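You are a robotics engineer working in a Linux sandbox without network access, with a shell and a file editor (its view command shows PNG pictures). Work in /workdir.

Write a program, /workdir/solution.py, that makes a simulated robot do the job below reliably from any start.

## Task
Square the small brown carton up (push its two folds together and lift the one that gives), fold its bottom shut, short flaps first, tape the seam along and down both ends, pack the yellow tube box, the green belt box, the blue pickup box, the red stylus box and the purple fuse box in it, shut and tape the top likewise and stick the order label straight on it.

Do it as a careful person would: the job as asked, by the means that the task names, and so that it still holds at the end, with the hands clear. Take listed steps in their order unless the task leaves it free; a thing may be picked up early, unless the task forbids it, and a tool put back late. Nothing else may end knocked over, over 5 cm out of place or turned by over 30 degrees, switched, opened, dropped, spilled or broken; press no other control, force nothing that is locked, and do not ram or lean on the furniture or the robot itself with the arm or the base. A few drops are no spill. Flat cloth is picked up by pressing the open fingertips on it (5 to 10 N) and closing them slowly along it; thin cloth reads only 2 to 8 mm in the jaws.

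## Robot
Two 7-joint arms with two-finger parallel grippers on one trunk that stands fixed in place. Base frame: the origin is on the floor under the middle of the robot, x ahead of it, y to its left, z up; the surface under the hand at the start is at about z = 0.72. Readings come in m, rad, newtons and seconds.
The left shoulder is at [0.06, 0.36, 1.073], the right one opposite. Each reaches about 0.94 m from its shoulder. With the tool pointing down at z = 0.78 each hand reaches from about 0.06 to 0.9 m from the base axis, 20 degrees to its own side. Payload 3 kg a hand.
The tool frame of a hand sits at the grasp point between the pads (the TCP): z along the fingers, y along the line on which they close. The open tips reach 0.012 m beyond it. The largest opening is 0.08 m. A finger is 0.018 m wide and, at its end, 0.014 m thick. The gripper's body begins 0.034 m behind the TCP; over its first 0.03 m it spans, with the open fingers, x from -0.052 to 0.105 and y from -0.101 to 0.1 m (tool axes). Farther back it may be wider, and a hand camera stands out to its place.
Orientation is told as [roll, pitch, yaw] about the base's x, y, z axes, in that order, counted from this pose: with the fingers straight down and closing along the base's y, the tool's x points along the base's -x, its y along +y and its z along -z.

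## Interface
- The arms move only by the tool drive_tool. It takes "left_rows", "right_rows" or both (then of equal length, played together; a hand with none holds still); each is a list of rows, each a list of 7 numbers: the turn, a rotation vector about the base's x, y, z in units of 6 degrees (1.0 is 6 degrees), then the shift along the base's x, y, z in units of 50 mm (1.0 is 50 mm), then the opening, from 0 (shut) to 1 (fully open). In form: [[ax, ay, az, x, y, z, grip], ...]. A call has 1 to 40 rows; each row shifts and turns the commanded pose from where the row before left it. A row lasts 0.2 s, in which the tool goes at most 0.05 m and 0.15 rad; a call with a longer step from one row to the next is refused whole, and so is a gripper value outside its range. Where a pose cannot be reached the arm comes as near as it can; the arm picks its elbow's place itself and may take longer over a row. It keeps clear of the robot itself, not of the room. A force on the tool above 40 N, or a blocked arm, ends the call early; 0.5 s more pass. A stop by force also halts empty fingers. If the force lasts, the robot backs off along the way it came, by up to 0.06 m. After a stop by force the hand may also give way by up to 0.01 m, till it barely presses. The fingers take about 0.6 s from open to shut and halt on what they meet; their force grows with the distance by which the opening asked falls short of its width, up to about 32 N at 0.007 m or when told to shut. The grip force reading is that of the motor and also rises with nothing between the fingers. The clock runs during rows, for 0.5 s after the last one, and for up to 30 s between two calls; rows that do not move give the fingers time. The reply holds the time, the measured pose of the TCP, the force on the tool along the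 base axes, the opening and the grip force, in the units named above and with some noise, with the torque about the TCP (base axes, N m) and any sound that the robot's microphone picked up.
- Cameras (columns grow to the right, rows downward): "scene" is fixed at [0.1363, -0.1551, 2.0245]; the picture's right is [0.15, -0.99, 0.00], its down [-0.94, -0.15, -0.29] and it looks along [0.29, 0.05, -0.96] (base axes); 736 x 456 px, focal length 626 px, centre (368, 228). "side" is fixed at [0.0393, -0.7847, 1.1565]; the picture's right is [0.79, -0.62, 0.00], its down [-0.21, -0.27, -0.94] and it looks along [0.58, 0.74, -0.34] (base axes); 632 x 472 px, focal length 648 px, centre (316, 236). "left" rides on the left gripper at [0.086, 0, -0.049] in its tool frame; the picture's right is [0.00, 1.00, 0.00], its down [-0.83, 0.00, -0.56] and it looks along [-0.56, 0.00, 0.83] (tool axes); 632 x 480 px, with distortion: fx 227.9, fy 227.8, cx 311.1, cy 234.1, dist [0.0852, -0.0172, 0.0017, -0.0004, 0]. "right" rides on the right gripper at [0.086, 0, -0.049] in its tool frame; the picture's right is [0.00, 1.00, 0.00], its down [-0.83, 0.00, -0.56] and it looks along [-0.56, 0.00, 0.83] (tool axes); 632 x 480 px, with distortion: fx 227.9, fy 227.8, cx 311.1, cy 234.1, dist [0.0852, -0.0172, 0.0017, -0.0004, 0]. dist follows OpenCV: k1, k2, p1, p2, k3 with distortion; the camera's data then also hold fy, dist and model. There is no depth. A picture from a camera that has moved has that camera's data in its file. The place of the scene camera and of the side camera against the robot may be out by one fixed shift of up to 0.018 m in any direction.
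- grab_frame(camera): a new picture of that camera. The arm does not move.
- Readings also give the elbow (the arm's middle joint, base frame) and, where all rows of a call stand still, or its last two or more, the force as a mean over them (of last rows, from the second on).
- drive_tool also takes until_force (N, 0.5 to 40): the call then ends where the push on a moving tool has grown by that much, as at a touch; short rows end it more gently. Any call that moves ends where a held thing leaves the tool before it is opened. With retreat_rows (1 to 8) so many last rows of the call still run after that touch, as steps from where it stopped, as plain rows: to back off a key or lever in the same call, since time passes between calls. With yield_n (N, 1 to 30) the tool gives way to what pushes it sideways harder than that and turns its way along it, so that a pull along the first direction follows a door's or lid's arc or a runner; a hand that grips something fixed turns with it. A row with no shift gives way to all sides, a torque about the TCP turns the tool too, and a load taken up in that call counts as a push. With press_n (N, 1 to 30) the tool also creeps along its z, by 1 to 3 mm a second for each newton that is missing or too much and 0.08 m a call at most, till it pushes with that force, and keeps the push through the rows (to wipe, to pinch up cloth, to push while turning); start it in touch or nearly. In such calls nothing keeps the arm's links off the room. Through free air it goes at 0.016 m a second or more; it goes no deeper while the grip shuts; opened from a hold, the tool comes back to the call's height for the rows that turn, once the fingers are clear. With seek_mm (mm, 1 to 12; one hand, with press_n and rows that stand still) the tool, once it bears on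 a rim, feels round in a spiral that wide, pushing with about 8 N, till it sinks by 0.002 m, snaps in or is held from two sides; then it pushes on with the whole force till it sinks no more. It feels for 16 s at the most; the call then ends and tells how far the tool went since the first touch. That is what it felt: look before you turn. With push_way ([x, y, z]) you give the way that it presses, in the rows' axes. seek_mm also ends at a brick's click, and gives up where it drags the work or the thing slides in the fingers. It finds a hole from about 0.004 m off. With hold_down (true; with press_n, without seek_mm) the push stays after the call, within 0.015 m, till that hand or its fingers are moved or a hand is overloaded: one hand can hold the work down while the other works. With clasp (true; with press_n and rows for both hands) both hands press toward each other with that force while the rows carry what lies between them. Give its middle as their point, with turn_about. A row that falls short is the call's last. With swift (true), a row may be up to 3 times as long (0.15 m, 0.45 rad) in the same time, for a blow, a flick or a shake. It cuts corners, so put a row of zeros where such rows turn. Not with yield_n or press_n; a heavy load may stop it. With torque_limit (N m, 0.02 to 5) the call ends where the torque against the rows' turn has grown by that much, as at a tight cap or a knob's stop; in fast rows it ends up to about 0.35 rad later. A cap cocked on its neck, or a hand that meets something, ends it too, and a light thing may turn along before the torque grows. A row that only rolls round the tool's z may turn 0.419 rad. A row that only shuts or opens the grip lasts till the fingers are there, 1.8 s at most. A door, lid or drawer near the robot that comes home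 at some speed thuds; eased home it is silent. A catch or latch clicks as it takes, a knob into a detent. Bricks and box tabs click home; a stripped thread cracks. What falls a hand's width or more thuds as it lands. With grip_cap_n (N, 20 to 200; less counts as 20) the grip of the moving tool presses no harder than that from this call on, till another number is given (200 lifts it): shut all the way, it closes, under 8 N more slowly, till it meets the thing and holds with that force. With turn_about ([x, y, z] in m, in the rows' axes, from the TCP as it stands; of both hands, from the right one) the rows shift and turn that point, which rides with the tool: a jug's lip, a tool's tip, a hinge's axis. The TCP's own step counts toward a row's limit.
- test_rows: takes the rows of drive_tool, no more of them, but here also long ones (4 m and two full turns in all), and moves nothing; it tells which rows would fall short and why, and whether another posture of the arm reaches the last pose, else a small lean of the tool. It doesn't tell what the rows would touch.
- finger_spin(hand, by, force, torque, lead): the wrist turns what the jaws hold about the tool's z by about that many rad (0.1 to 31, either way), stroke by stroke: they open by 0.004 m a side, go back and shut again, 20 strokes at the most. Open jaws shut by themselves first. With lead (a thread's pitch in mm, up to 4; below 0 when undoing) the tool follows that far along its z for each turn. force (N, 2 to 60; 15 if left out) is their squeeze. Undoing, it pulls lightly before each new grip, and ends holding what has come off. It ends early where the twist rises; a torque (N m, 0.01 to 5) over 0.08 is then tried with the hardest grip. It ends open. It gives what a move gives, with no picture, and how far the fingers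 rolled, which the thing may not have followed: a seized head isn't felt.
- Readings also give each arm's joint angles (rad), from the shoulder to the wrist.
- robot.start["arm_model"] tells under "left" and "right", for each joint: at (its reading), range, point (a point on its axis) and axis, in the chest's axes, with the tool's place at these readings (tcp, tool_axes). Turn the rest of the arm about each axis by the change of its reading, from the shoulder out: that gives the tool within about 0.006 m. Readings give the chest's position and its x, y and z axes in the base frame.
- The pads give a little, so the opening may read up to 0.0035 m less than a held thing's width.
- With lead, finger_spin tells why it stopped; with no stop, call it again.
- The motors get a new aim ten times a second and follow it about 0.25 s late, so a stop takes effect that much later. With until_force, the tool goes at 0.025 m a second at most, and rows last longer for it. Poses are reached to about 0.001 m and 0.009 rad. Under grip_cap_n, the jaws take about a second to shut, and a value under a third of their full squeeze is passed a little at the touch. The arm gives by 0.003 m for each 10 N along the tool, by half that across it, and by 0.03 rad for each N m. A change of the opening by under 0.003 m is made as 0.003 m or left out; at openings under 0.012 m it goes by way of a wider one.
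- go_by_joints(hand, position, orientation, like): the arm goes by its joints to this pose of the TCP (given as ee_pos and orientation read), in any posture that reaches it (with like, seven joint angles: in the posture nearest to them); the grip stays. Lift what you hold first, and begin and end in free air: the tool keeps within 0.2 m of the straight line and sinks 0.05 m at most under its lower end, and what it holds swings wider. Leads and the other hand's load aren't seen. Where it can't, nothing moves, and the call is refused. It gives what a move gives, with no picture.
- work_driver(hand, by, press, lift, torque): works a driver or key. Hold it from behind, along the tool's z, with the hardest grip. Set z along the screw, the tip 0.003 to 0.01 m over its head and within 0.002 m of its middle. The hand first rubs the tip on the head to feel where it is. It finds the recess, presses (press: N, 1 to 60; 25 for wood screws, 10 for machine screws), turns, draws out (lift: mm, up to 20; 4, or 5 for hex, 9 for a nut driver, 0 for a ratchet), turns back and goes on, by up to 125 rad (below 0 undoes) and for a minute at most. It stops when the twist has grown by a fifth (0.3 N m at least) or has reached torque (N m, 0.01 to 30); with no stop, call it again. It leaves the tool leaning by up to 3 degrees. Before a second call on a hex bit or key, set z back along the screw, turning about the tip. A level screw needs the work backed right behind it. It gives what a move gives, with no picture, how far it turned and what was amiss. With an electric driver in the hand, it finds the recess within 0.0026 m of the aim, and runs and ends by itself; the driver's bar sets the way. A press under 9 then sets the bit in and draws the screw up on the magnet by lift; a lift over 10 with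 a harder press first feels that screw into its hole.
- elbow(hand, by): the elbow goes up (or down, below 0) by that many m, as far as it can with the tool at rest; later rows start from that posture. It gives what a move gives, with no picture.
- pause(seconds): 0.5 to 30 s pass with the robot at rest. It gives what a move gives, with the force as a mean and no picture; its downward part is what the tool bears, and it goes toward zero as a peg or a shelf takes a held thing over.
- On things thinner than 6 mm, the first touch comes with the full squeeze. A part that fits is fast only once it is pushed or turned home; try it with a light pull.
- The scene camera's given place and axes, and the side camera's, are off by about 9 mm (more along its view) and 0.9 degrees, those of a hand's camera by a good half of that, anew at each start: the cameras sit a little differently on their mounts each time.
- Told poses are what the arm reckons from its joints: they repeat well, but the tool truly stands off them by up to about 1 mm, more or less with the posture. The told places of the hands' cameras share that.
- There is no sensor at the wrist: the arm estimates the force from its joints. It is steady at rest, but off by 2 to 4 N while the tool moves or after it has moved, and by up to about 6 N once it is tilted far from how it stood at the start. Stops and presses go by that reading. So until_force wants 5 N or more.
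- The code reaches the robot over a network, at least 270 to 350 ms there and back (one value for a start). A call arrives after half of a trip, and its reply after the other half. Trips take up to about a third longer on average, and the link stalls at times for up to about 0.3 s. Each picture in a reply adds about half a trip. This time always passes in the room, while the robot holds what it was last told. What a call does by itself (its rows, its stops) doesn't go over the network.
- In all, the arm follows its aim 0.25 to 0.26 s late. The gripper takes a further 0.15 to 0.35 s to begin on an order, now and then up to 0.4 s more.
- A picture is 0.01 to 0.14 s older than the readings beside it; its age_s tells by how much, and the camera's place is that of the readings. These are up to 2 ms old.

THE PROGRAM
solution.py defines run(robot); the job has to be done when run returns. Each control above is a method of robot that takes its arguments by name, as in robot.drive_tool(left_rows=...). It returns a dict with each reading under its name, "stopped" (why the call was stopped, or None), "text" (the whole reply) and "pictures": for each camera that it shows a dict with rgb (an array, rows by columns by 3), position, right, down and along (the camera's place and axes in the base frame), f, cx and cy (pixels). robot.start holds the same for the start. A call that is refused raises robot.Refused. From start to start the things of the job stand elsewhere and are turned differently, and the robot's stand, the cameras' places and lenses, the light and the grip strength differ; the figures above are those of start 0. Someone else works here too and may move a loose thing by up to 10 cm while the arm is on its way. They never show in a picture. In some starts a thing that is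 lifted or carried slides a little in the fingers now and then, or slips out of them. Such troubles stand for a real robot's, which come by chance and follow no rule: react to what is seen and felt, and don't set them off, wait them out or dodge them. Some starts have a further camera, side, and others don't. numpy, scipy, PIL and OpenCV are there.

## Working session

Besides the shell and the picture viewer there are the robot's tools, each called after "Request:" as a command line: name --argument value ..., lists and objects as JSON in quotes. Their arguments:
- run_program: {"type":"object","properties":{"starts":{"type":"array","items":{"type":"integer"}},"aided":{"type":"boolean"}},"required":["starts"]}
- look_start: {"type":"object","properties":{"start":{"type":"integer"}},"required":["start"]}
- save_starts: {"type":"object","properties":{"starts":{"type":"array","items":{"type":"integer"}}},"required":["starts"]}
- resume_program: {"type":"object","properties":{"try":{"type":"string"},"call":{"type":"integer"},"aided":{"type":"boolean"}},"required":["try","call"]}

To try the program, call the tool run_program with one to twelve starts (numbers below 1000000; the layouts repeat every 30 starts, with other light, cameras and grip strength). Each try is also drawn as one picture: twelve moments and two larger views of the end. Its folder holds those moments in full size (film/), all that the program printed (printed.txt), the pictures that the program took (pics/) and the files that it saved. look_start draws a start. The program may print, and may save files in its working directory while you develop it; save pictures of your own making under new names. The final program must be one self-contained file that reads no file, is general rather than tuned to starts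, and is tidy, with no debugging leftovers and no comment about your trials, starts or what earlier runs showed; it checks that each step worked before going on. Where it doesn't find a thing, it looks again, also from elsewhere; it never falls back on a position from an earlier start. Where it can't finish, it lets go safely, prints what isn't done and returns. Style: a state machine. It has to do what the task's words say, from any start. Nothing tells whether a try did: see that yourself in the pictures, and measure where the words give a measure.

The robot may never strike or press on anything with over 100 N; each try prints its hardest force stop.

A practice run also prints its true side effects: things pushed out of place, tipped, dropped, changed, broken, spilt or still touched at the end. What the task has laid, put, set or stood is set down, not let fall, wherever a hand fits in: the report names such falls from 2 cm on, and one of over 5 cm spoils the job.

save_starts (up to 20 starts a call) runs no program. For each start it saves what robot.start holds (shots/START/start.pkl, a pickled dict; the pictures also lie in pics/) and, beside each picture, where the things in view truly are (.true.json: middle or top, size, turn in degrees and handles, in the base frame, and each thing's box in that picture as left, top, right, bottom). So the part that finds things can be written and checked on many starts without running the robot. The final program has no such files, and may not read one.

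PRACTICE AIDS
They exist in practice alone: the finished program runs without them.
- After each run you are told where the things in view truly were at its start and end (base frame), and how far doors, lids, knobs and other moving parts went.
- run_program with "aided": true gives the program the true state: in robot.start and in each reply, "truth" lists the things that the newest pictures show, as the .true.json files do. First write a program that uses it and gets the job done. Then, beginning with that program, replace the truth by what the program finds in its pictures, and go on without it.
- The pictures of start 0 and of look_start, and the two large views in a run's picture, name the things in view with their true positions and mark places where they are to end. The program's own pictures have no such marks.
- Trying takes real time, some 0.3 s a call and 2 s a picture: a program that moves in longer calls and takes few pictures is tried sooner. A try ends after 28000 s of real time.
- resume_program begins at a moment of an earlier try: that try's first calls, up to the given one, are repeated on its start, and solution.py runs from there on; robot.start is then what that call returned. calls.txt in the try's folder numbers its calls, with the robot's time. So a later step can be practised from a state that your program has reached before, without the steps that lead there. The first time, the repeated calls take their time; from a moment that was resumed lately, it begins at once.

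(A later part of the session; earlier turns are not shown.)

```bash
cd /workdir; sed -n 420,641p src/60_job.py; cat src/50_paths.py
```

```text
            elif self.strips[carton.posture] < 3:
                print("The tape is not complete; laying another strip.")
                return "tape"
            self.inspected.add(carton.posture)
        return self.next_step()

    # Boxes

    def obstacles(self, but, carton=None):
        others = [box for name, box in self.boxes.items() if box and name != but]
        return furniture(self.board) + (carton or self.carton).panels() + others

    def in_the_way(self, box):
        """Whether a box lies where the carton or the hands around it have to go."""
        edge = max(0.235, self.workplace("upright").y - self.board.p[1] + 0.15)
        return ((box.corners() - self.board.p) @ self.board.R[:, 1]).min() < edge

    def search_box(self, name):
        """Look over the board, from one place after another, till a box is found."""
        for x, y in ((-0.06, 0.28), (0.05, 0.4), (-0.16, 0.4), (0.0, 0.1), (-0.12, -0.05)):
            self.arms.travel(Pose(self.board.point(x, y, 0.3), downward(-X), OPEN))
            box = self.eyes.find_box(self.eyes.look("left"), name, self.board)
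            if box:
                self.boxes[name] = box
                return box
        raise Trouble(f"the {name} is not in sight")

    def hover(self, name, grips):
        """Go above a box with the best of some grips that the arm can take, and look at it again.

        Returns that grip, or None if there is none.
        """
        for _ in range(3):
            box = self.boxes[name] or self.search_box(name)
            for grip in ranked(grips(box), box, self.obstacles(name))[:12]:
                pose = grip.pose(box)
                above = pose.back(0.09)
                path = [above.at_height(max(above.p[2], 0.95)), above]
                if self.arms.reaches("left", path + [pose]):
                    break
            else:
                return None
            self.arms.move(path)
            self.arms.settle("left")
            seen = self.eyes.find_box(self.eyes.look("left"), name, self.board, box)
            self.boxes[name] = seen
            if (seen and np.abs(seen.corners() - box.corners()).max() < 0.012
                    and clearance(grip.pose(seen), self.obstacles(name)) > 0):
                return grip
            self.arms.move(path[:1])
        raise Trouble(f"the {name} is not where it was seen")

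    def pick(self, name, grip):
        """Take the box under the left hand and lift it."""
        arms, box = self.arms, self.boxes[name]
        pose = grip.pose(box)
        arms.move([pose.back(0.03)])
        self.boxes[name] = None
        if arms.move([pose.but(speed=GENTLE)], until_force=8):
            raise Trouble(f"the fingers met something at the {name}")
        arms.move([pose.but(opening=SHUT, wait=0.4)], grip_cap_n=20)
        if abs(arms.width("left") - grip.width(box)) > 0.006:
            raise Trouble(f"the {name} is not between the fingers")
        arms.move([Pose(pose.p + Z * 0.03, pose.R, speed=SLOW), Pose(pose.p, pose.R).at_height(0.93)])

    def put(self, pose):
        """Set the box in the left hand down, and rise from it."""
        arms = self.arms
        arms.move([(pose + Z * 0.02).but(speed=0.15)])
        arms.move([pose.but(speed=GENTLE)], until_force=7)
        free = arms.aim["left"].but(opening=arms.width("left") + 0.01)
        arms.move([free.but(wait=0.2), free.back(0.03).but(speed=SLOW),
                   free.back(0.03).at_height(0.96)], grip_cap_n=200)

    def parking(self, name, box, grip):
        """Free places beside the work for a held box, as it would lie there, the best first."""
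        later = replace(self.workplace("upright"), flaps=(0, 0, -80, -80))
        obstacles = self.obstacles(name) + later.panels()
        level = replace(grip, roll=0.0, yaw=0.0)
        places = []
        for x, y, yaw in itertools.product((-0.1, -0.04, 0.02, 0.08), (0.31, 0.46), (0, -90, 180)):
            z = box.size[2] / 2 + (0 if y < BOARD_SIZE[1] / 2 else TABLE_TOP - BOARD_TOP)
            spot = Block(self.board.point(x, y, z), rot(Z, yaw - 90 * grip.quarter_turns + 180),
                         box.size)
            gap = min(block.distance(spot.p) for block in obstacles[2:]) - max(box.size) / 2
            if gap < 0.025 or self.in_the_way(spot):
                continue
            cost = effort(level.pose(spot), obstacles)
            if cost is not None and ranked(packing_grips(spot, ITEMS[name]) or [level], spot, obstacles):
                places.append((cost + np.linalg.norm(spot.p - box.p), spot))
        return [(spot, level.pose(spot)) for _, spot in sorted(places, key=FIRST)]

    def shift_box(self, name):
        """Move a box to a place where it is out of the way and easy to take."""
        grip = self.hover(name, moving_grips)
        if grip is None:
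            raise Trouble(f"there is no way to take the {name}")
        places = self.parking(name, self.boxes[name], grip)
        if not places:
            raise Trouble(f"there is no free place for the {name}")
        self.pick(name, grip)
        spot, pose = places[0]
        pose = (pose + Z * 0.001).but(opening=None)
        self.arms.move([pose.at_height(0.93)])
        self.put(pose)
        self.boxes[name] = spot

    def clear(self):
        """Move the boxes out of the space that the work needs."""
        self.arms.move(right=[lookout(self.carton, -1, 0.3).but(R=downward(-X))])
        for name in ITEMS:
            if self.in_the_way(self.boxes[name] or self.search_box(name)):
                self.shift_box(name)
        return "assess"

    def pack(self):
        """Put the next box in its place in the carton."""
        arms = self.arms
        name = next(name for name in ITEMS if name not in self.packed)
        item = ITEMS[name]
        if np.linalg.norm(arms.aim["right"].p - lookout(self.carton, -1, 0.25).p) > 0.03:
            arms.move(right=[lookout(self.carton, -1, 0.25)])
        if self.boxes[name] is None and self.lies_inside(name):     # it slipped into the carton
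            return self.count_packed(name)
        grip = self.hover(name, lambda box: packing_grips(box, item))
        if grip is None:
            self.shift_box(name)
            return "pack"

        def place(carton):
            reach = packing_reach(item)
            z = BOARD_TOP + 2 * CARD + item.base + item.size[2] + 0.001 - grip.depth + FINGER_TIP
            pose = Pose(carton.point(item.left, reach), downward(carton.near * -np.sign(reach)))
            return pose.at_height(max(z, carton.rim - 0.031))

        self.pick(name, grip)
        arms.move([place(self.carton).at_height(0.94)])
        arms.settle("left")
        self.see_carton(*HANDS, flaps_known=True)
        self.put(place(self.carton))
        arms.settle("left")
        if not (self.eyes.shows_inside(self.eyes.look("left"), self.carton, name)
                or self.lies_inside(name)):
            raise Trouble(f"the {name} is not in the carton")
        return self.count_packed(name)

    def lies_inside(self, name):
        """Look into the carton for a box, from the near end and from the side."""
        for way in (self.carton.near, self.carton.left):
            self.arms.travel(Pose(self.carton.point(0, 0, 0.16) - way * 0.05, downward(way), OPEN))
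            if self.eyes.shows_inside(self.eyes.look("left"), self.carton, name):
                return True
        return False

    def count_packed(self, name):
        self.packed.append(name)
        if len(self.packed) < len(ITEMS):
            return "pack"
        self.done.add(PACK)
        return "assess"

    # Label

    def label(self):
        """Lay the label beside the seam with the right hand and press it on with the left."""
        arms, carton = self.arms, self.carton
        left, near = carton.left, carton.near
        for x, z, camera_side in ((-0.02, 0.24, -Y), (0.03, 0.2, -X)):
            arms.travel(right=Pose(self.board.point(x, -0.208, z), downward(camera_side), OPEN))
            label = self.eyes.find_label(self.eyes.look("right"), self.board)
            if label:
                break
        else:
            raise Trouble("the label is not in sight")
        R = label.R @ rot(Y, 50) @ frame(X, -Y)
        grasp = tip(label.point(-0.033, 0, 0.001), R, 0.032)
        shut = grasp.but(opening=SHUT, speed=0.02)
        arms.move(right=[grasp.back(0.06) + Z * 0.05, grasp.back(0.03).but(speed=SLOW),
                         grasp.but(speed=0.05, wait=0.2)])
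        arms.move(right=[shut.but(wait=0.4), shut + vec(0.002, 0, 0.004),
                         (shut + vec(0.005, 0, 0.01)).but(wait=0.4)])
        middle, (s, c) = carton.point(0.036, 0, 0.002), sincos(50)
        R = frame(-near * c - Z * s, -left)

        def laying(angle, up=0.0, **how):
            sine, cosine = sincos(angle)
            return tip(middle - near * 0.045 + 0.06 * (near * cosine + Z * sine)
                       + 0.019 * (near * c + Z * s) + Z * up, R, **how)

        way = unit(left - near)
        pin = tip(middle - near * 0.028, downward(way, 35), SHUT, x=FINGER_EDGE)
        arms.move([None, None, pin + way * 0.12 + Z * 0.12, pin + way * 0.07 + Z * 0.07],
                  [(shut + vec(0.01, 0, 0.035)).but(speed=0.06),
                   (shut + vec(-0.05, 0, 0.12)).but(speed=0.15), laying(55, 0.05), laying(55, 0.008)])
        laid = laying(2, speed=0.06, wait=0.2)
        arms.move([None] * 5 + [(pin + way * 0.005 + Z * 0.012).but(speed=SLOW),
                                (pin - Z * 0.004).but(speed=GENTLE, wait=0.2)],
                  [laying(angle, speed=0.06) for angle in (55, 40, 25, 12)] + [laid])
        free = laid.but(opening=0.01, speed=0.02, wait=0.4)
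        arms.move(right=[free] + [free + near * d + Z * 0.002 for d in (0.006, 0.012, 0.025)]
                  + [(free + near * 0.04 + Z * 0.02).but(speed=0.06, wait=0),
                     (free + near * 0.04 + Z * 0.15 - left * 0.2).but(speed=FAST, wait=0)])
        path = [pin + Z * 0.025]
        for along in (0.0, 0.03):
            press = tip(middle + near * along, downward(left), SHUT)
            path += [press + Z * 0.02, (press + Z * 0.008).but(speed=SLOW),
                     (press - Z * 0.003).but(speed=0.012, wait=0.4),
                     (press + Z * 0.02).but(speed=SLOW)]
        arms.move(path + [path[-1] + Z * 0.08])
        return "inspect_label"

    def inspect_label(self):
        self.arms.travel(lookout(self.carton, 1), lookout(self.carton, -1))
        views = self.see_carton(*HANDS)
        if not self.eyes.labelled(views, self.carton):
            raise Trouble("the label is not straight on the carton")
        self.done.add(STICK_LABEL)
        return "finished"


def run(robot):
    Job(robot).run("survey")
# --------------------------------------------------------------------------------------- paths

def lookout(carton, side, distance=0.15):
    """The pose from which the hand on one side (1 left, -1 right) sees the whole carton."""
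    point = carton.point(side * distance)
    point[2] = max(0.98, 2 * carton.middle[2] - BOARD_TOP + (0.135 if carton.posture == "inverted"
                                                             else 0.2))
    return Pose(point, downward(carton.left * side, 20 + (distance - 0.15) * 60), OPEN)


def carried(pose, start, end, R=np.eye(3), **how):
    """The pose of a hand that has taken a point of what it holds elsewhere and turned it by R."""
    return Pose(end + R @ (pose.p - start), R @ pose.R, **how)


def squaring_paths(carton):
    """Both hands push the folds together, the right one lifts its fold and bends it past square.

    Card springs back, so the fold is held well beyond the square for a while.
    """
    Q, begin = rot(Z, carton.yaw), max(2.0, 90 - carton.skew)
    fold = vec(carton.x, carton.y, BOARD_TOP) - Q @ Y * (LENGTH + WIDTH * sincos(begin)[1]) / 2

    def squeeze(angle):
        return np.interp(angle, [5, 10, 20, 40, 70], [0.0105, 0.007, 0.004, 0.002, 0.001])

    def pusher(angle, push):
        lean, z = np.clip(angle - 16, 0, 42), np.interp(angle, [20, 50], [0.0025, 0.0035])
        s, c = sincos(lean)
        heel = min(2 * FINGER_EDGE, (0.0065 - z) / max(s, 1e-6)) * c
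        y = LENGTH + WIDTH * sincos(angle)[1] + heel - push
        return tip(fold + Q @ vec(0, y, z), Q @ downward(-Y, -lean), SHUT, x=-FINGER_EDGE)

    def pad(y, z, roll):
        R = Q @ rot(X, roll) @ downward(-X)
        return tip(fold + Q @ vec(-0.015, y, CARD + z), R, OPEN, y=-OPEN / 2)

    def lifter(angle, push):
        y = push - np.interp(angle, [2, 70], [0, 0.002])
        return pad(y, WIDTH * sincos(angle)[0] - 0.0017, 12)

    def bender(angle, up):
        s, c = sincos(angle)
        return pad(WIDTH * (sincos(max(73, begin + 3))[1] - c), WIDTH * s + up, 3)

    left, right = ([pose + Z * 0.1, pose + Z * 0.012, pose.but(speed=0.02)]
                   for pose in (pusher(begin, -0.005), lifter(begin, -0.005)))
    for angle in [begin] + [a for a in (5, 8, 12, 16, 20, 25, 30, 40, 50, 60, 70) if a > begin]:
        speed = GENTLE if angle == begin else 0.03
        left.append(pusher(angle, squeeze(angle)).but(speed=speed, wait=0.4 * (angle == begin)))
        right.append(lifter(angle, squeeze(angle)).but(speed=speed))
    last, first = left[-1].but(wait=0, speed=FAST), max(76, begin + 6)
    left += [last + Q @ vec(0, y, z) for y, z in ((0.005, 0), (0.014, 0.01), (0.03, 0.04),
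                                                  (0.06, 0.09), (0.08, 0.16))]
    right += [bender(first, -0.005).but(speed=0.015, wait=0.4),
              bender(first + 4, -0.0055).but(speed=GENTLE), bender(92, -0.006).but(speed=0.06)]
    right += [bender(angle, up).but(speed=SLOW)
              for angle, up in ((102, -0.005), (112, -0.004), (124, -0.003))]
    right += [bender(133, -0.002).but(speed=GENTLE, wait=4.0)]
    right += [bender(angle, up).but(speed=SLOW) for angle, up in (
        (125, 0.002), (110, 0.004), (100, 0.008), (90, 0.02), (85, 0.05))]
    return left, right


def short_flap_path(carton, side, end, peak, hold):
    """Fingertips drag a short flap (end 1 near, -1 far) inward by its edge and on past level."""
    along = azimuth(carton.yaw - carton.skew) * side
    inward = -end * side * np.cross(Z, along)
    hinge = carton.point(0, end * SHORT_HINGE, -SHORT_DROP) + along * 0.03
    begin = carton.flaps[(1 - end) // 2]

    def at(reach, up, **how):
        return tip(hinge + inward * reach + Z * up, downward(along, -12), SHUT, **how)

    def arc(angle, **how):
        s, c = sincos(angle)
        if angle > 90:
            return at(0.048 * s + 0.014, 0.048 * c + 0.002, **how)
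        press = np.interp(angle, [40, 70], [0.003, 0])
        return at(FLAP * s - 0.006, FLAP * c + 0.002 - press, **how)

    path = [arc(begin) + Z * 0.04, arc(begin) + Z * 0.011, arc(begin, speed=GENTLE)]
    path += [arc(angle, speed=0.09) for angle in range(-15, 106, 15) if begin + 5 < angle < peak]
    return path + [arc(peak, speed=0.09, wait=hold), arc(100, speed=SLOW), arc(90, speed=SLOW),
                   at(0.058, 0.03, speed=0.15), at(0.058, 0.105)]


def long_flap_push(carton, side, angle, near, radius=0.056, gap=0.0, speed=SLOW):
    """The pose in which a hand leans on the outside of a long flap that stands at this angle."""
    outward, (s, c) = carton.left * side, sincos(angle)
    lean = np.interp(angle, [0, 45], [35, 42])
    way, normal, R = Z * c - outward * s, outward * c + Z * s, downward(outward, lean)
    hinge = carton.point(side * LONG_HINGE, near)
    if angle < -lean:       # the flap's edge rests on the side of the fingers
        if side < 0:        # turned, so that the low camera keeps off the label feeder
            R = rot(Z, np.interp(angle, [-70, -36], [min(0, 82 - carton.yaw), 0])) @ R
        point = hinge + way * FLAP + normal * 0.002 + outward * gap + R[:, 2] * (FLAP - radius)
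        leading = -0.014 * np.sign(round(R[:, 1] @ outward, 3))
        return tip(point, R, SHUT, x=-FINGER_EDGE, y=leading, speed=speed)
    edge = -FINGER_EDGE if angle < 90 - lean else FINGER_EDGE
    return tip(hinge + way * radius + normal * (0.002 + gap), R, 0.028, x=edge, speed=speed)


def sweeping_path(carton, side, end, near):
    """A hand comes in behind a long flap and sweeps it up to an angle; near(angle) tells where."""
    begin = max(-100, carton.flaps[2 + (1 - side) // 2] - 22)
    start = long_flap_push(carton, side, begin, near(begin), gap=0.012 if begin < -50 else 0.004)
    angles = [a for a in (-100, -85, -70, -55, -36, -20, 0, 20, 40) if begin <= a < end] + [end]
    return ([(start + carton.left * side * 0.03 + Z * 0.1).but(speed=FAST),
             (start + carton.left * side * 0.015 + Z * 0.04).but(speed=0.15), start.but(speed=0.08)]
            + [long_flap_push(carton, side, angle, near(angle)) for angle in angles])


def long_flap_drag(carton, side, angle, down=0.0, speed=0.07):
    """Fingertips on the edge of a long flap: dragging it so does not topple an empty carton."""
    s, c = sincos(angle)
    inward = -carton.left * side
    down += np.interp(angle, [0, 20, 45, 70], [0.0055, 0.005, 0.003, 0])
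    hinge = carton.point(side * LONG_HINGE, 0.075 if side > 0 else -0.045, -down)
    if side > 0:
        point = hinge + inward * 0.069 * s + Z * (0.069 * c + 0.002 * s)
        return tip(point, downward(carton.near, 10), SHUT, x=FINGER_EDGE, speed=speed)
    R = downward(-inward, np.interp(angle, [0, 45], [22, 42]))
    if angle < 48:
        return tip(hinge + 0.069 * (inward * s + Z * c), R, SHUT, x=-0.002, speed=speed)
    point = hinge + 0.058 * (inward * s + Z * c) + 0.002 * (Z * s - inward * c)
    return tip(point, R, SHUT, x=FINGER_EDGE, speed=speed)


def dragging_path(carton, side, end):
    """A hand comes down on the edge of a long flap and drags it inward to an angle."""
    begin = min(45, carton.flaps[2 + (1 - side) // 2])
    start = long_flap_drag(carton, side, begin, speed=GENTLE)
    return ([(start + carton.left * side * 0.03 + Z * 0.06).but(speed=FAST),
             (start + Z * 0.03).but(speed=0.15), (start + Z * 0.014).but(speed=0.08),
             start.but(wait=0.2)]
            + [long_flap_drag(carton, side, angle) for angle in (8, 15, 30, 45, 60, 75, 90)
               if begin < angle <= end])


def seam_pin(carton, angle, up=0.0, **how):
    """The left hand with one finger on the left long flap; at 90 degrees it pins both flaps."""
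    s, c = sincos(angle)
    opening = np.interp(angle, [0, 60], [OPEN, 0.048])
    point = carton.point(LONG_HINGE - 0.045 * s + 0.002 * c - opening / 2, 0.078,
                         0.045 * c + 0.002 * s + up)
    return tip(point, downward(carton.near, 10), opening, x=FINGER_EDGE, **how)


def side_pin(carton, up, **how):
    """The left hand on the shut carton, clear of the gun's way."""
    return tip(carton.point(0.052, 0, 0.002 + up), downward(carton.left, 45), OPEN, x=FINGER_EDGE,
               **how)


def spreading_path(carton, side):
    """A hand reaches into the carton and bends a long flap far outward, so that it stays level."""
    outward = carton.left * side

    def at(angle, gap=0.0, up=0.0, **how):
        s, c = sincos(angle)
        lean = np.interp(angle, [10, 70], [25, 10])
        radius = np.interp(angle, [0, 45], [0.053, 0.045])
        point = (carton.point(side * LONG_HINGE, 0.02, up) + radius * (outward * s + Z * c)
                 + (0.002 + gap) * (Z * s - outward * c))
        edge = FINGER_EDGE if angle < 90 + lean else -FINGER_EDGE
        return tip(point, downward(outward, lean), SHUT, x=edge, **how)

    begin = min(0, -carton.flaps[2 + (1 - side) // 2])
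    return ([at(0, -0.06, 0.1), at(begin, 0.016, 0.05), at(begin, 0.016, speed=SLOW)]
            + [at(angle, speed=0.09) for angle in (begin, 15, 30, 45, 60, 80, 99, 101, 120, 135)]
            + [at(147, speed=0.09, wait=4.0), at(120, speed=0.15), at(101, speed=0.15),
               at(99, 0.01, speed=0.15), at(99, 0.04, speed=0.15), at(99, 0.04, 0.1)])


END_WALL = LENGTH / 2 + CARD + 0.012    # where the roller's axle is when it touches an end


def gun_lifting(grasp):
    """The hand raises the gun's handle while the board bears its head, till it hangs steeply.

    Lifted level, the gun would swivel between the pads.
    """
    path = []
    for angle in (4, 10, 18, 27, 35):
        s, c = sincos(angle)
        path.append(Pose(grasp.p + Z * (0.178 * s + 0.044 * (c - 1)), grasp.R @ rot(Y, -angle),
                         speed=SLOW))
    return path


def gun_pose(carton, slide, near, up, slope, speed=0.05, wait=0.0):
    """The right hand with the gun's roller at a place over the seam and its handle at a slope."""
    s, c = sincos(slope)
    R = frame(carton.left, -(carton.near * c + Z * s))
    R = rot(Z, -carton.skew * np.interp(up, [-0.01, 0.005], [1, 0])) @ R   # flat on the end walls
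    return Pose(carton.point(0, near, up + 0.002) - R @ (ROLLER + slide), R, None, speed, wait)
```

```bash
cd /workdir; cat src/20_things.py src/40_grasps.py; cat dev/h_log.py dev/h_opt.py build.sh
```

```text
# -------------------------------------------------------------------------------------- things

LENGTH, WIDTH, HEIGHT = 0.2, 0.135, 0.086   # of the carton, between its creases
CARD, FLAP = 0.0035, 0.068
LONG_HINGE, SHORT_HINGE = 0.069, 0.102      # the flaps' hinges, from the carton's middle
SHORT_DROP = 0.004                          # the short flaps hinge lower than the long ones
FOLDED = 70                                 # a flap that is seen beyond this angle is shut

# How the carton's own axes (across the seam, along it, toward the end in work) lie at yaw 0.
POSTURES = {"lying": rot(Y, -90), "inverted": np.eye(3), "on end": rot(X, -90),
            "upright": np.eye(3)}


@dataclass
class Carton:
    """The carton as last seen. Flat, it is a lying carton with a skew of nearly 90 degrees.

    The flaps are those of the end in work, in the order near, far, left, right: 0 is straight
    up, 90 shut and -90 spread outward.
    """
    posture: str
    x: float
    y: float
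    yaw: float
    skew: float = 0.0
    flaps: tuple = (0.0, 0.0, 0.0, 0.0)

    @property
    def R(self):
        return rot(Z, self.yaw) @ POSTURES[self.posture]

    @property
    def middle(self):
        above_board = {"lying": CARD + WIDTH / 2 * sincos(self.skew)[1],
                       "inverted": FLAP + HEIGHT / 2 + 0.0005,
                       "on end": LENGTH / 2 + CARD + 0.0005,
                       "upright": HEIGHT / 2 + 0.002}[self.posture]
        return vec(self.x, self.y, BOARD_TOP + above_board)

    @property
    def left(self):
        return azimuth(self.yaw + (90 if self.posture == "lying" else 0))

    @property
    def near(self):
        return np.cross(Z, self.left)

    @property
    def rim(self):
        """Height of the long flaps' hinges while the carton stands."""
        return self.middle[2] + HEIGHT / 2

    def point(self, left=0.0, near=0.0, up=0.0):
        """A point counted from the middle of the rim."""
        return vec(self.x, self.y, self.rim + up) + self.left * left + self.near * near

    def panels(self):
        """Walls and flaps, as blocks."""
        s, c = sincos(self.skew)
        slant, middle, R = vec(c, -s, 0), self.middle, self.R
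        below = 0.0 if self.posture in ("lying", "inverted") else 90.0
        blocks = []
        for k, angle in enumerate(self.flaps):
            side = 1 - 2 * (k % 2)
            if k < 2:
                crease, outward = Y * LENGTH / 2, np.cross(Z, slant)
                span, half_height = WIDTH, HEIGHT / 2 - SHORT_DROP
            else:
                crease, outward, span, half_height = slant * WIDTH / 2, X, LENGTH, HEIGHT / 2
            outward = outward * side
            wall, along = crease * side + outward * CARD / 2, np.cross(Z, outward)
            blocks.append(Block(middle + R @ wall, R @ frame(Z, along),
                                vec(span + CARD, CARD, 2 * half_height)))
            for end, bend in ((1, angle), (-1, below)):
                s, c = sincos(bend)
                way = Z * end * c - outward * s
                centre = wall + Z * end * half_height + way * FLAP / 2
                blocks.append(Block(middle + R @ centre, R @ frame(way, along),
                                    vec(span - CARD, CARD, FLAP)))
        return blocks


@dataclass
class Item:
    """A box to pack and its place in the carton."""
    colour: tuple       # its hue, how far off that may be, and the least saturation
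    size: tuple         # along the seam, across it and upward when packed
    near: float         # its middle, along the seam
    left: float         # and across it
    base: float = 0.0   # height of the box that it lies on


RED = (7, 16, 0.45)
ITEMS = {
    "yellow tube box": Item((83, 11, 0.6), (0.085, 0.034, 0.034), -0.050, 0.008),
    "green belt box": Item((141, 16, 0.44), (0.075, 0.045, 0.022), -0.050, 0.008, base=0.034),
    "blue pickup box": Item((232, 30, 0.22), (0.048, 0.048, 0.034), 0.057, 0.004),
    "red stylus box": Item(RED, (0.030, 0.036, 0.026), 0.012, -0.012),
    "purple fuse box": Item((302, 24, 0.22), (0.055, 0.030, 0.022), 0.057, 0.004, base=0.034),
}
GUN_HEIGHT = 0.044      # of the grasp point on the tape gun's handle, where the gun lies
HUB = vec(-0.065, -0.026, 0.01)             # in the gun's own axes, from the grasp point
ROLL_CORE = vec(0.0637, -0.027, -0.0095)    # in the tool's axes while the right hand holds the gun
ROLLER = vec(0.17, 0.0345, 0.015)           # the middle of its axle, likewise
LABEL_SIZE = vec(0.09, 0.06, 0.0004)
BOARD_SIZE = vec(0.33, 0.78, BOARD_TOP - TABLE_TOP)


def gun_parts(gun):
    """The red hub and handle of the tape gun, given its frame at the grasp point."""
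    return [Disc(gun.point(*HUB), gun.R, vec(0.0714, 0.0714, 0)),
            gun.part((0.063, 0.0005, -0.014), (0.122, 0.021, 0.024))]


def furniture(board):
    """The fixed things that a hand has to keep off, given the frame of the board's top."""
    return [Block(board.point(0, 0, -0.005), board.R, BOARD_SIZE),
            Block(board.point(0.2, 0, -0.03), board.R, vec(0.84, 1.3, 0.04)),            # table
            Block(board.point(0.101, -0.208, 0.0375), board.R, vec(0.118, 0.12, 0.075)),  # feeder
            Block(board.point(0.275, 0, 0.121), board.R @ rot(Y, 35), vec(0.012, 0.42, 0.32))]


# -------------------------------------------------------------------------------------- grasps

LEFT_SHOULDER = vec(0.06, 0.36, 1.073)
SPARE_OPENING = 0.018


def surface_points(middle, size, spacing=0.012):
    """Points all over a block that lies along the axes."""
    grids = [np.linspace(-s / 2, s / 2, max(2, int(s / spacing) + 1)) for s in size]
    points = np.array(list(itertools.product(*grids)))
    return points[np.isclose(np.abs(points), np.divide(size, 2)).any(axis=1)] + middle


HAND_POINTS = np.vstack([
    surface_points((0, 0, -0.05), (0.042, 0.204, 0.032)),
    surface_points((0, 0, -0.1), (0.06, 0.204, 0.068), 0.02),
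    surface_points((-0.041, 0, -0.062), (0.022, 0.04, 0.048)),
    surface_points((0.093, 0, -0.06), (0.036, 0.036, 0.036)),
    surface_points((0, 0, -0.2), (0.1, 0.1, 0.14), 0.03)])
FINGER_POINTS = np.vstack([surface_points((0, 0.007, 0), (0.018, 0.014, 0.024), 0.007),
                           surface_points((0, 0.0135, -0.023), (0.018, 0.027, 0.022), 0.009)])


def clearance(pose, obstacles):
    """How far the hand stays from the obstacles, at a pose and on its way there and away."""
    finger = FINGER_POINTS + Y * pose.opening / 2
    points = np.vstack([HAND_POINTS, finger, finger * vec(1, -1, 1)]) @ pose.R.T
    places = (pose, pose.back(0.025), pose.back(0.06), pose + Z * 0.03)
    points = np.vstack([points + place.p for place in places])
    return min(block.distance(points).min() for block in obstacles)


def stretch(pose):
    """How far from the shoulder the left wrist has to be for a pose."""
    wrist = pose.back(0.207).p - LEFT_SHOULDER
    along = wrist @ pose.R[:, 2]
    return math.hypot(along, np.linalg.norm(wrist - along * pose.R[:, 2]) - 0.088)


def effort(pose, obstacles):
    """How awkward a pose is for the left hand, or None if it cannot be taken."""
    twist = abs(heading("left", pose.R) + 60 - bearing(pose.p - LEFT_SHOULDER))
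    if twist > 150 or max(stretch(pose), stretch(pose + Z * 0.1)) > 0.705:
        return None
    room = clearance(pose, obstacles)
    if room < 0.002:
        return None
    return twist / 180 + max(0, stretch(pose) - 0.66) * 20 + max(0, 0.008 - room) * 200


def topside(box):
    """The same box with its axes renamed so that z points upward."""
    up = int(np.argmax(np.abs(box.R[2])))
    order = [(up + 1) % 3, (up + 2) % 3, up]
    flip = np.sign(box.R[2, up])
    return Block(box.p, box.R[:, order] * vec(flip, 1, flip), box.size[order])


@dataclass
class Grip:
    """A way to hold a box, told in the box's own axes so that it holds wherever the box is.

    With a roll or a yaw the jaws meet the box askew and straighten it as they shut.
    """
    quarter_turns: int
    depth: float
    offset: float = 0.0     # of the fingers from the box's middle, toward the camera
    pitch: float = 0.0
    roll: float = 0.0
    yaw: float = 0.0

    def width(self, box):
        return box.size[1 - self.quarter_turns % 2]

    def oddness(self):
        return (abs(self.offset) * 20 - self.depth * 120 + abs(self.pitch) / 40 + abs(self.roll) / 12
                + abs(self.yaw) / 15)

    def pose(self, box):
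        width, (s, c) = self.width(box), sincos(abs(self.yaw))
        depth = self.depth + width / 2 * sincos(abs(self.roll))[0]
        R = box.R @ downward(azimuth(90 * self.quarter_turns + self.yaw))
        point = box.point(0, 0, box.size[2] / 2 - depth) + R[:, 0] * self.offset
        R = R @ rot(Y, self.pitch) @ rot(X, self.roll)
        return tip(point, R, (width + 2 * FINGER_EDGE * s) / c + SPARE_OPENING)


def packing_reach(item):
    """Where along the seam the hand goes for an item, clear of both standing short flaps."""
    return math.copysign(np.clip(abs(item.near), 0.017, 0.043), item.near)


def packing_grips(box, item):
    """The grips with which a box can go straight into its place."""
    if abs(box.size[2] - item.size[2]) > 0.002:
        return []
    depth = 0.012 if item.base else 0.007 + (item.size[2] - 0.026) / 2
    offset = abs(item.near) - abs(packing_reach(item))
    grips = [Grip(k, depth, offset) for k in range(4)]
    return [grip for grip in grips if abs(grip.width(box) - item.size[1]) < 0.002]


def moving_grips(box):
    """All grips with which a box can be put somewhere else."""
    grips = [Grip(k, depth, end * (box.size[k % 2] / 2 - 0.014), pitch, roll, yaw)
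             for k, depth, end, pitch, roll, yaw in itertools.product(
                 range(4), (0.014, 0.009), (0, -1, 1), (0, -18, 18, -35, 35, -50, 50),
                 range(-30, 31, 10), (0, -13, 13))]
    return [grip for grip in grips if grip.pose(box).opening <= OPEN]


def ranked(grips, box, obstacles):
    """The best grips that the left hand can take, the easiest first."""
    near = [block for block in obstacles if block.distance(box.p) < 0.25]
    costs = ((effort(grip.pose(box), near), grip) for grip in sorted(grips, key=Grip.oddness))
    costs = ((cost + grip.oddness(), grip) for cost, grip in costs if cost is not None)
    return [grip for _, grip in sorted(itertools.islice(costs, 40), key=FIRST)]




# ---- dev: logging, state saving, resuming
import pickle as _pk, base64 as _b64, time as _time
_LOG=open('log.txt','w'); _JOINTS=open('joints.txt','w'); _SAVED=[]; _GRABS=[]; _TRUTH={}
def log(*a): print(*a,file=_LOG,flush=True)
def _flat(o):
    if isinstance(o,(Block,Carton,Pose)): return (type(o).__name__,{k:_flat(v) for k,v in vars(o).items()})
    if isinstance(o,dict): return {k:_flat(v) for k,v in o.items()}
    return o
def _unflat(o):
    if isinstance(o,tuple) and len(o)==2 and o[0] in ('Block','Carton','Pose'): return globals()[o[0]](**{k:_unflat(v) for k,v in o[1].items()})
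    if isinstance(o,dict): return {k:_unflat(v) for k,v in o.items()}
    return o
def _angles(T):
    o=[]
    for t in T:
        n=t['name']
        if n=='small brown carton': o.insert(0,f"C{t['centre']}y{t['yaw']:.0f}t{t['tilt']}")
        elif 'now' in t and 'carton' in n: o.append(''.join(w[0] for w in n.split()[3:])+f"{t['now']:.0f}")
    return ' '.join(sorted(o)).replace(', ',',')
class Spy:
    def __init__(s,robot): s._r=robot; s.start=robot.start; s.Refused=robot.Refused; s.t=robot.start.get('t',0); s.n=0; s.job=None; s.state=''; s.grip=0; s.see(robot.start)
    def see(s,r):
        for t in r.get('truth',[]): _TRUTH[t['name']]=dict(t,seen=s.n)
    def __getattr__(s,name):
        f=getattr(s._r,name)
        def call(**k):
            s.n+=1
            try: r=f(**k)
            except s.Refused as e: log('  #%d'%s.n,name,'REFUSED',e); raise
            s.t=r.get('t',s.t); s.see(r); s.grip=max(s.grip,r.get('right_grasp_force',0))
            if name=='grab_frame':
                j=s.job; _GRABS.append(dict(n=s.n,cam=k['camera'],state=s.state,t=s.t,truth=dict(_TRUTH),carton=_flat(j.carton),aim=_flat(j.arms.aim),packed=list(j.packed),done=set(j.done)))
                _pk.dump(_GRABS,open('grabs.pkl','wb'))
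            elif name=='test_rows':
                if 'fall short' in r['text']: log('  #%d'%s.n,'test:',r['text'][:150].replace('\n',' '))
            else:
                extra=[l[:170] for l in r['text'].split('\n') if l.startswith('heard') or 'reach' in l]
                _JOINTS.write('%d %s %s %s\n'%(s.n,s.state,np.round(r['left_joint angles'],2).tolist(),np.round(r['right_joint angles'],2).tolist())); _JOINTS.flush()
                hs=[h for h in HANDS if h+'_rows' in k or k.get('hand')==h]
                log('  #%d t%.0f'%(s.n,s.t),name[:5],*[f"{h[0]}{r[h+'_ee_pos']}F{np.round(r[h+'_wrist_force']).astype(int).tolist()}w{r[h+'_gripper_width']}".replace(', ',',') for h in hs],r['stopped'] or '',*extra,_angles(r.get('truth',[])))
            return r
        return call
_KEEP=('board','carton','boxes','packed','done','gun_home','gun_slide','strips','inspected')
def _traced(name):
    f=getattr(Job,name)
    def g(self):
        spy=self.arms.robot; spy.state=name
        _SAVED.append(dict(n=spy.n,t=spy.t,state=name,aim=_flat(self.arms.aim),eyes=_flat({k:v for k,v in vars(self.eyes).items() if k in('mounts','casts')}),truth=dict(_TRUTH),**{k:_pk.loads(_pk.dumps(_flat(getattr(self,k)))) for k in _KEEP}))
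        _pk.dump(_SAVED,open('states.pkl','wb'))
        c=self.carton
        log('[%d] %s t=%.0f'%(len(_SAVED)-1,name,spy.t),c and '%s %.3f %.3f y%.1f s%.0f %s'%(c.posture,c.x,c.y,c.yaw,c.skew,np.round(c.flaps).astype(int)))
        if name==STOP_AT[0] and (STOP_AT[1] is None or c.posture==STOP_AT[1]): raise SystemExit
        try: return f(self)
        except Trouble as e:
            log('  TROUBLE',e); _TROUBLES.append(e)
            if len(_TROUBLES)>MAX_TROUBLES:
                for cam in ('scene','left','right'): spy.grab_frame(camera=cam)
                print('stop at',name,e); raise SystemExit
            raise
    setattr(Job,name,g)
for _n in 'survey assess clear square stand fold_short fold_long tape inspect_tape tip_over set_upright spread pack label inspect_label shift stow_gun'.split():
    if hasattr(Job,_n): _traced(_n)
_move0=Arms.move
def _move(self,left=None,right=None,**o):
    r=_move0(self,left,right,**o); j=self.robot.job; out=[]
    for h,p in zip(HANDS,(left,right)):
        if p:
            m,a=self.pose(h),self.aim[h]; out.append(h[0]+'e'+str(np.round((m.p-a.p)*1000,1).tolist())+str(np.round(np.degrees(rotvec(m.R@a.R.T)),1).tolist()))
    if j.gun_slide is not None and right:
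        m=self.pose('right'); c=j.carton; d=m.p+m.R@(ROLLER+j.gun_slide)-c.point(); g=_TRUTH.get('red tape gun')
        out.append('roller l%.1f n%.1f u%.1f'%(d@c.left*1000,d@c.near*1000,d[2]*1000))
        F=self.force('right'); out.append('Fn%.1f Fz%.1f Tz%.2f'%(F@c.near,F[2],vec(*self.reading['right_ft_torque'])@m.R[:,2]))
        if g and g['seen']==self.robot.n: out.append('gun'+str(np.round((vec(*g['centre'])-m.p)@m.R*1000).astype(int).tolist()))
    log('  #%d ~'%self.robot.n,' '.join(out).replace(', ',','))
    return r
def _stepwise(self,left=None,right=None,**o):
    if self.robot.state not in STEPWISE or o: return _move(self,left,right,**o)
    for a,b in itertools.zip_longest(left or [],right or []):
        if a or b: _move(self,a and [a],b and [b])
Arms.move=_stepwise; STEPWISE=()
STOP_AT=(None,None); MAX_TROUBLES=0; _TROUBLES=[]; RESUME=None
def run(robot):
    spy=Spy(robot); j=spy.job=Job(spy); first='survey'
    if RESUME:
        S=_pk.loads(_b64.b64decode(RESUME)); first=S['state']; spy.n=S['n']; j.arms.aim=_unflat(S['aim']); vars(j.eyes).update(_unflat(S['eyes']))
        for k,v in S['truth'].items(): _TRUTH.setdefault(k,v)
        for k in _KEEP: setattr(j,k,_unflat(S[k]))
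    try: j.run(first)
    except SystemExit: pass
    log('END t=%.0f grip %s'%(spy.t,spy.grip))

STOP_AT=('assess',None); MAX_TROUBLES=4; STEPWISE=('square',)
Job.in_the_way=lambda s,b: False
Eyes.find_box=lambda s,*a: Block(vec(0,0,0),np.eye(3),vec(1,1,1))
#!/bin/bash
# build.sh [dev hook files...] -> solution.py ; prog.py is always the plain program
cd /workdir; cat src/[0-6]*.py > dev/prog.py; cat dev/prog.py "$@" > solution.py; python3 -m py_compile solution.py
```

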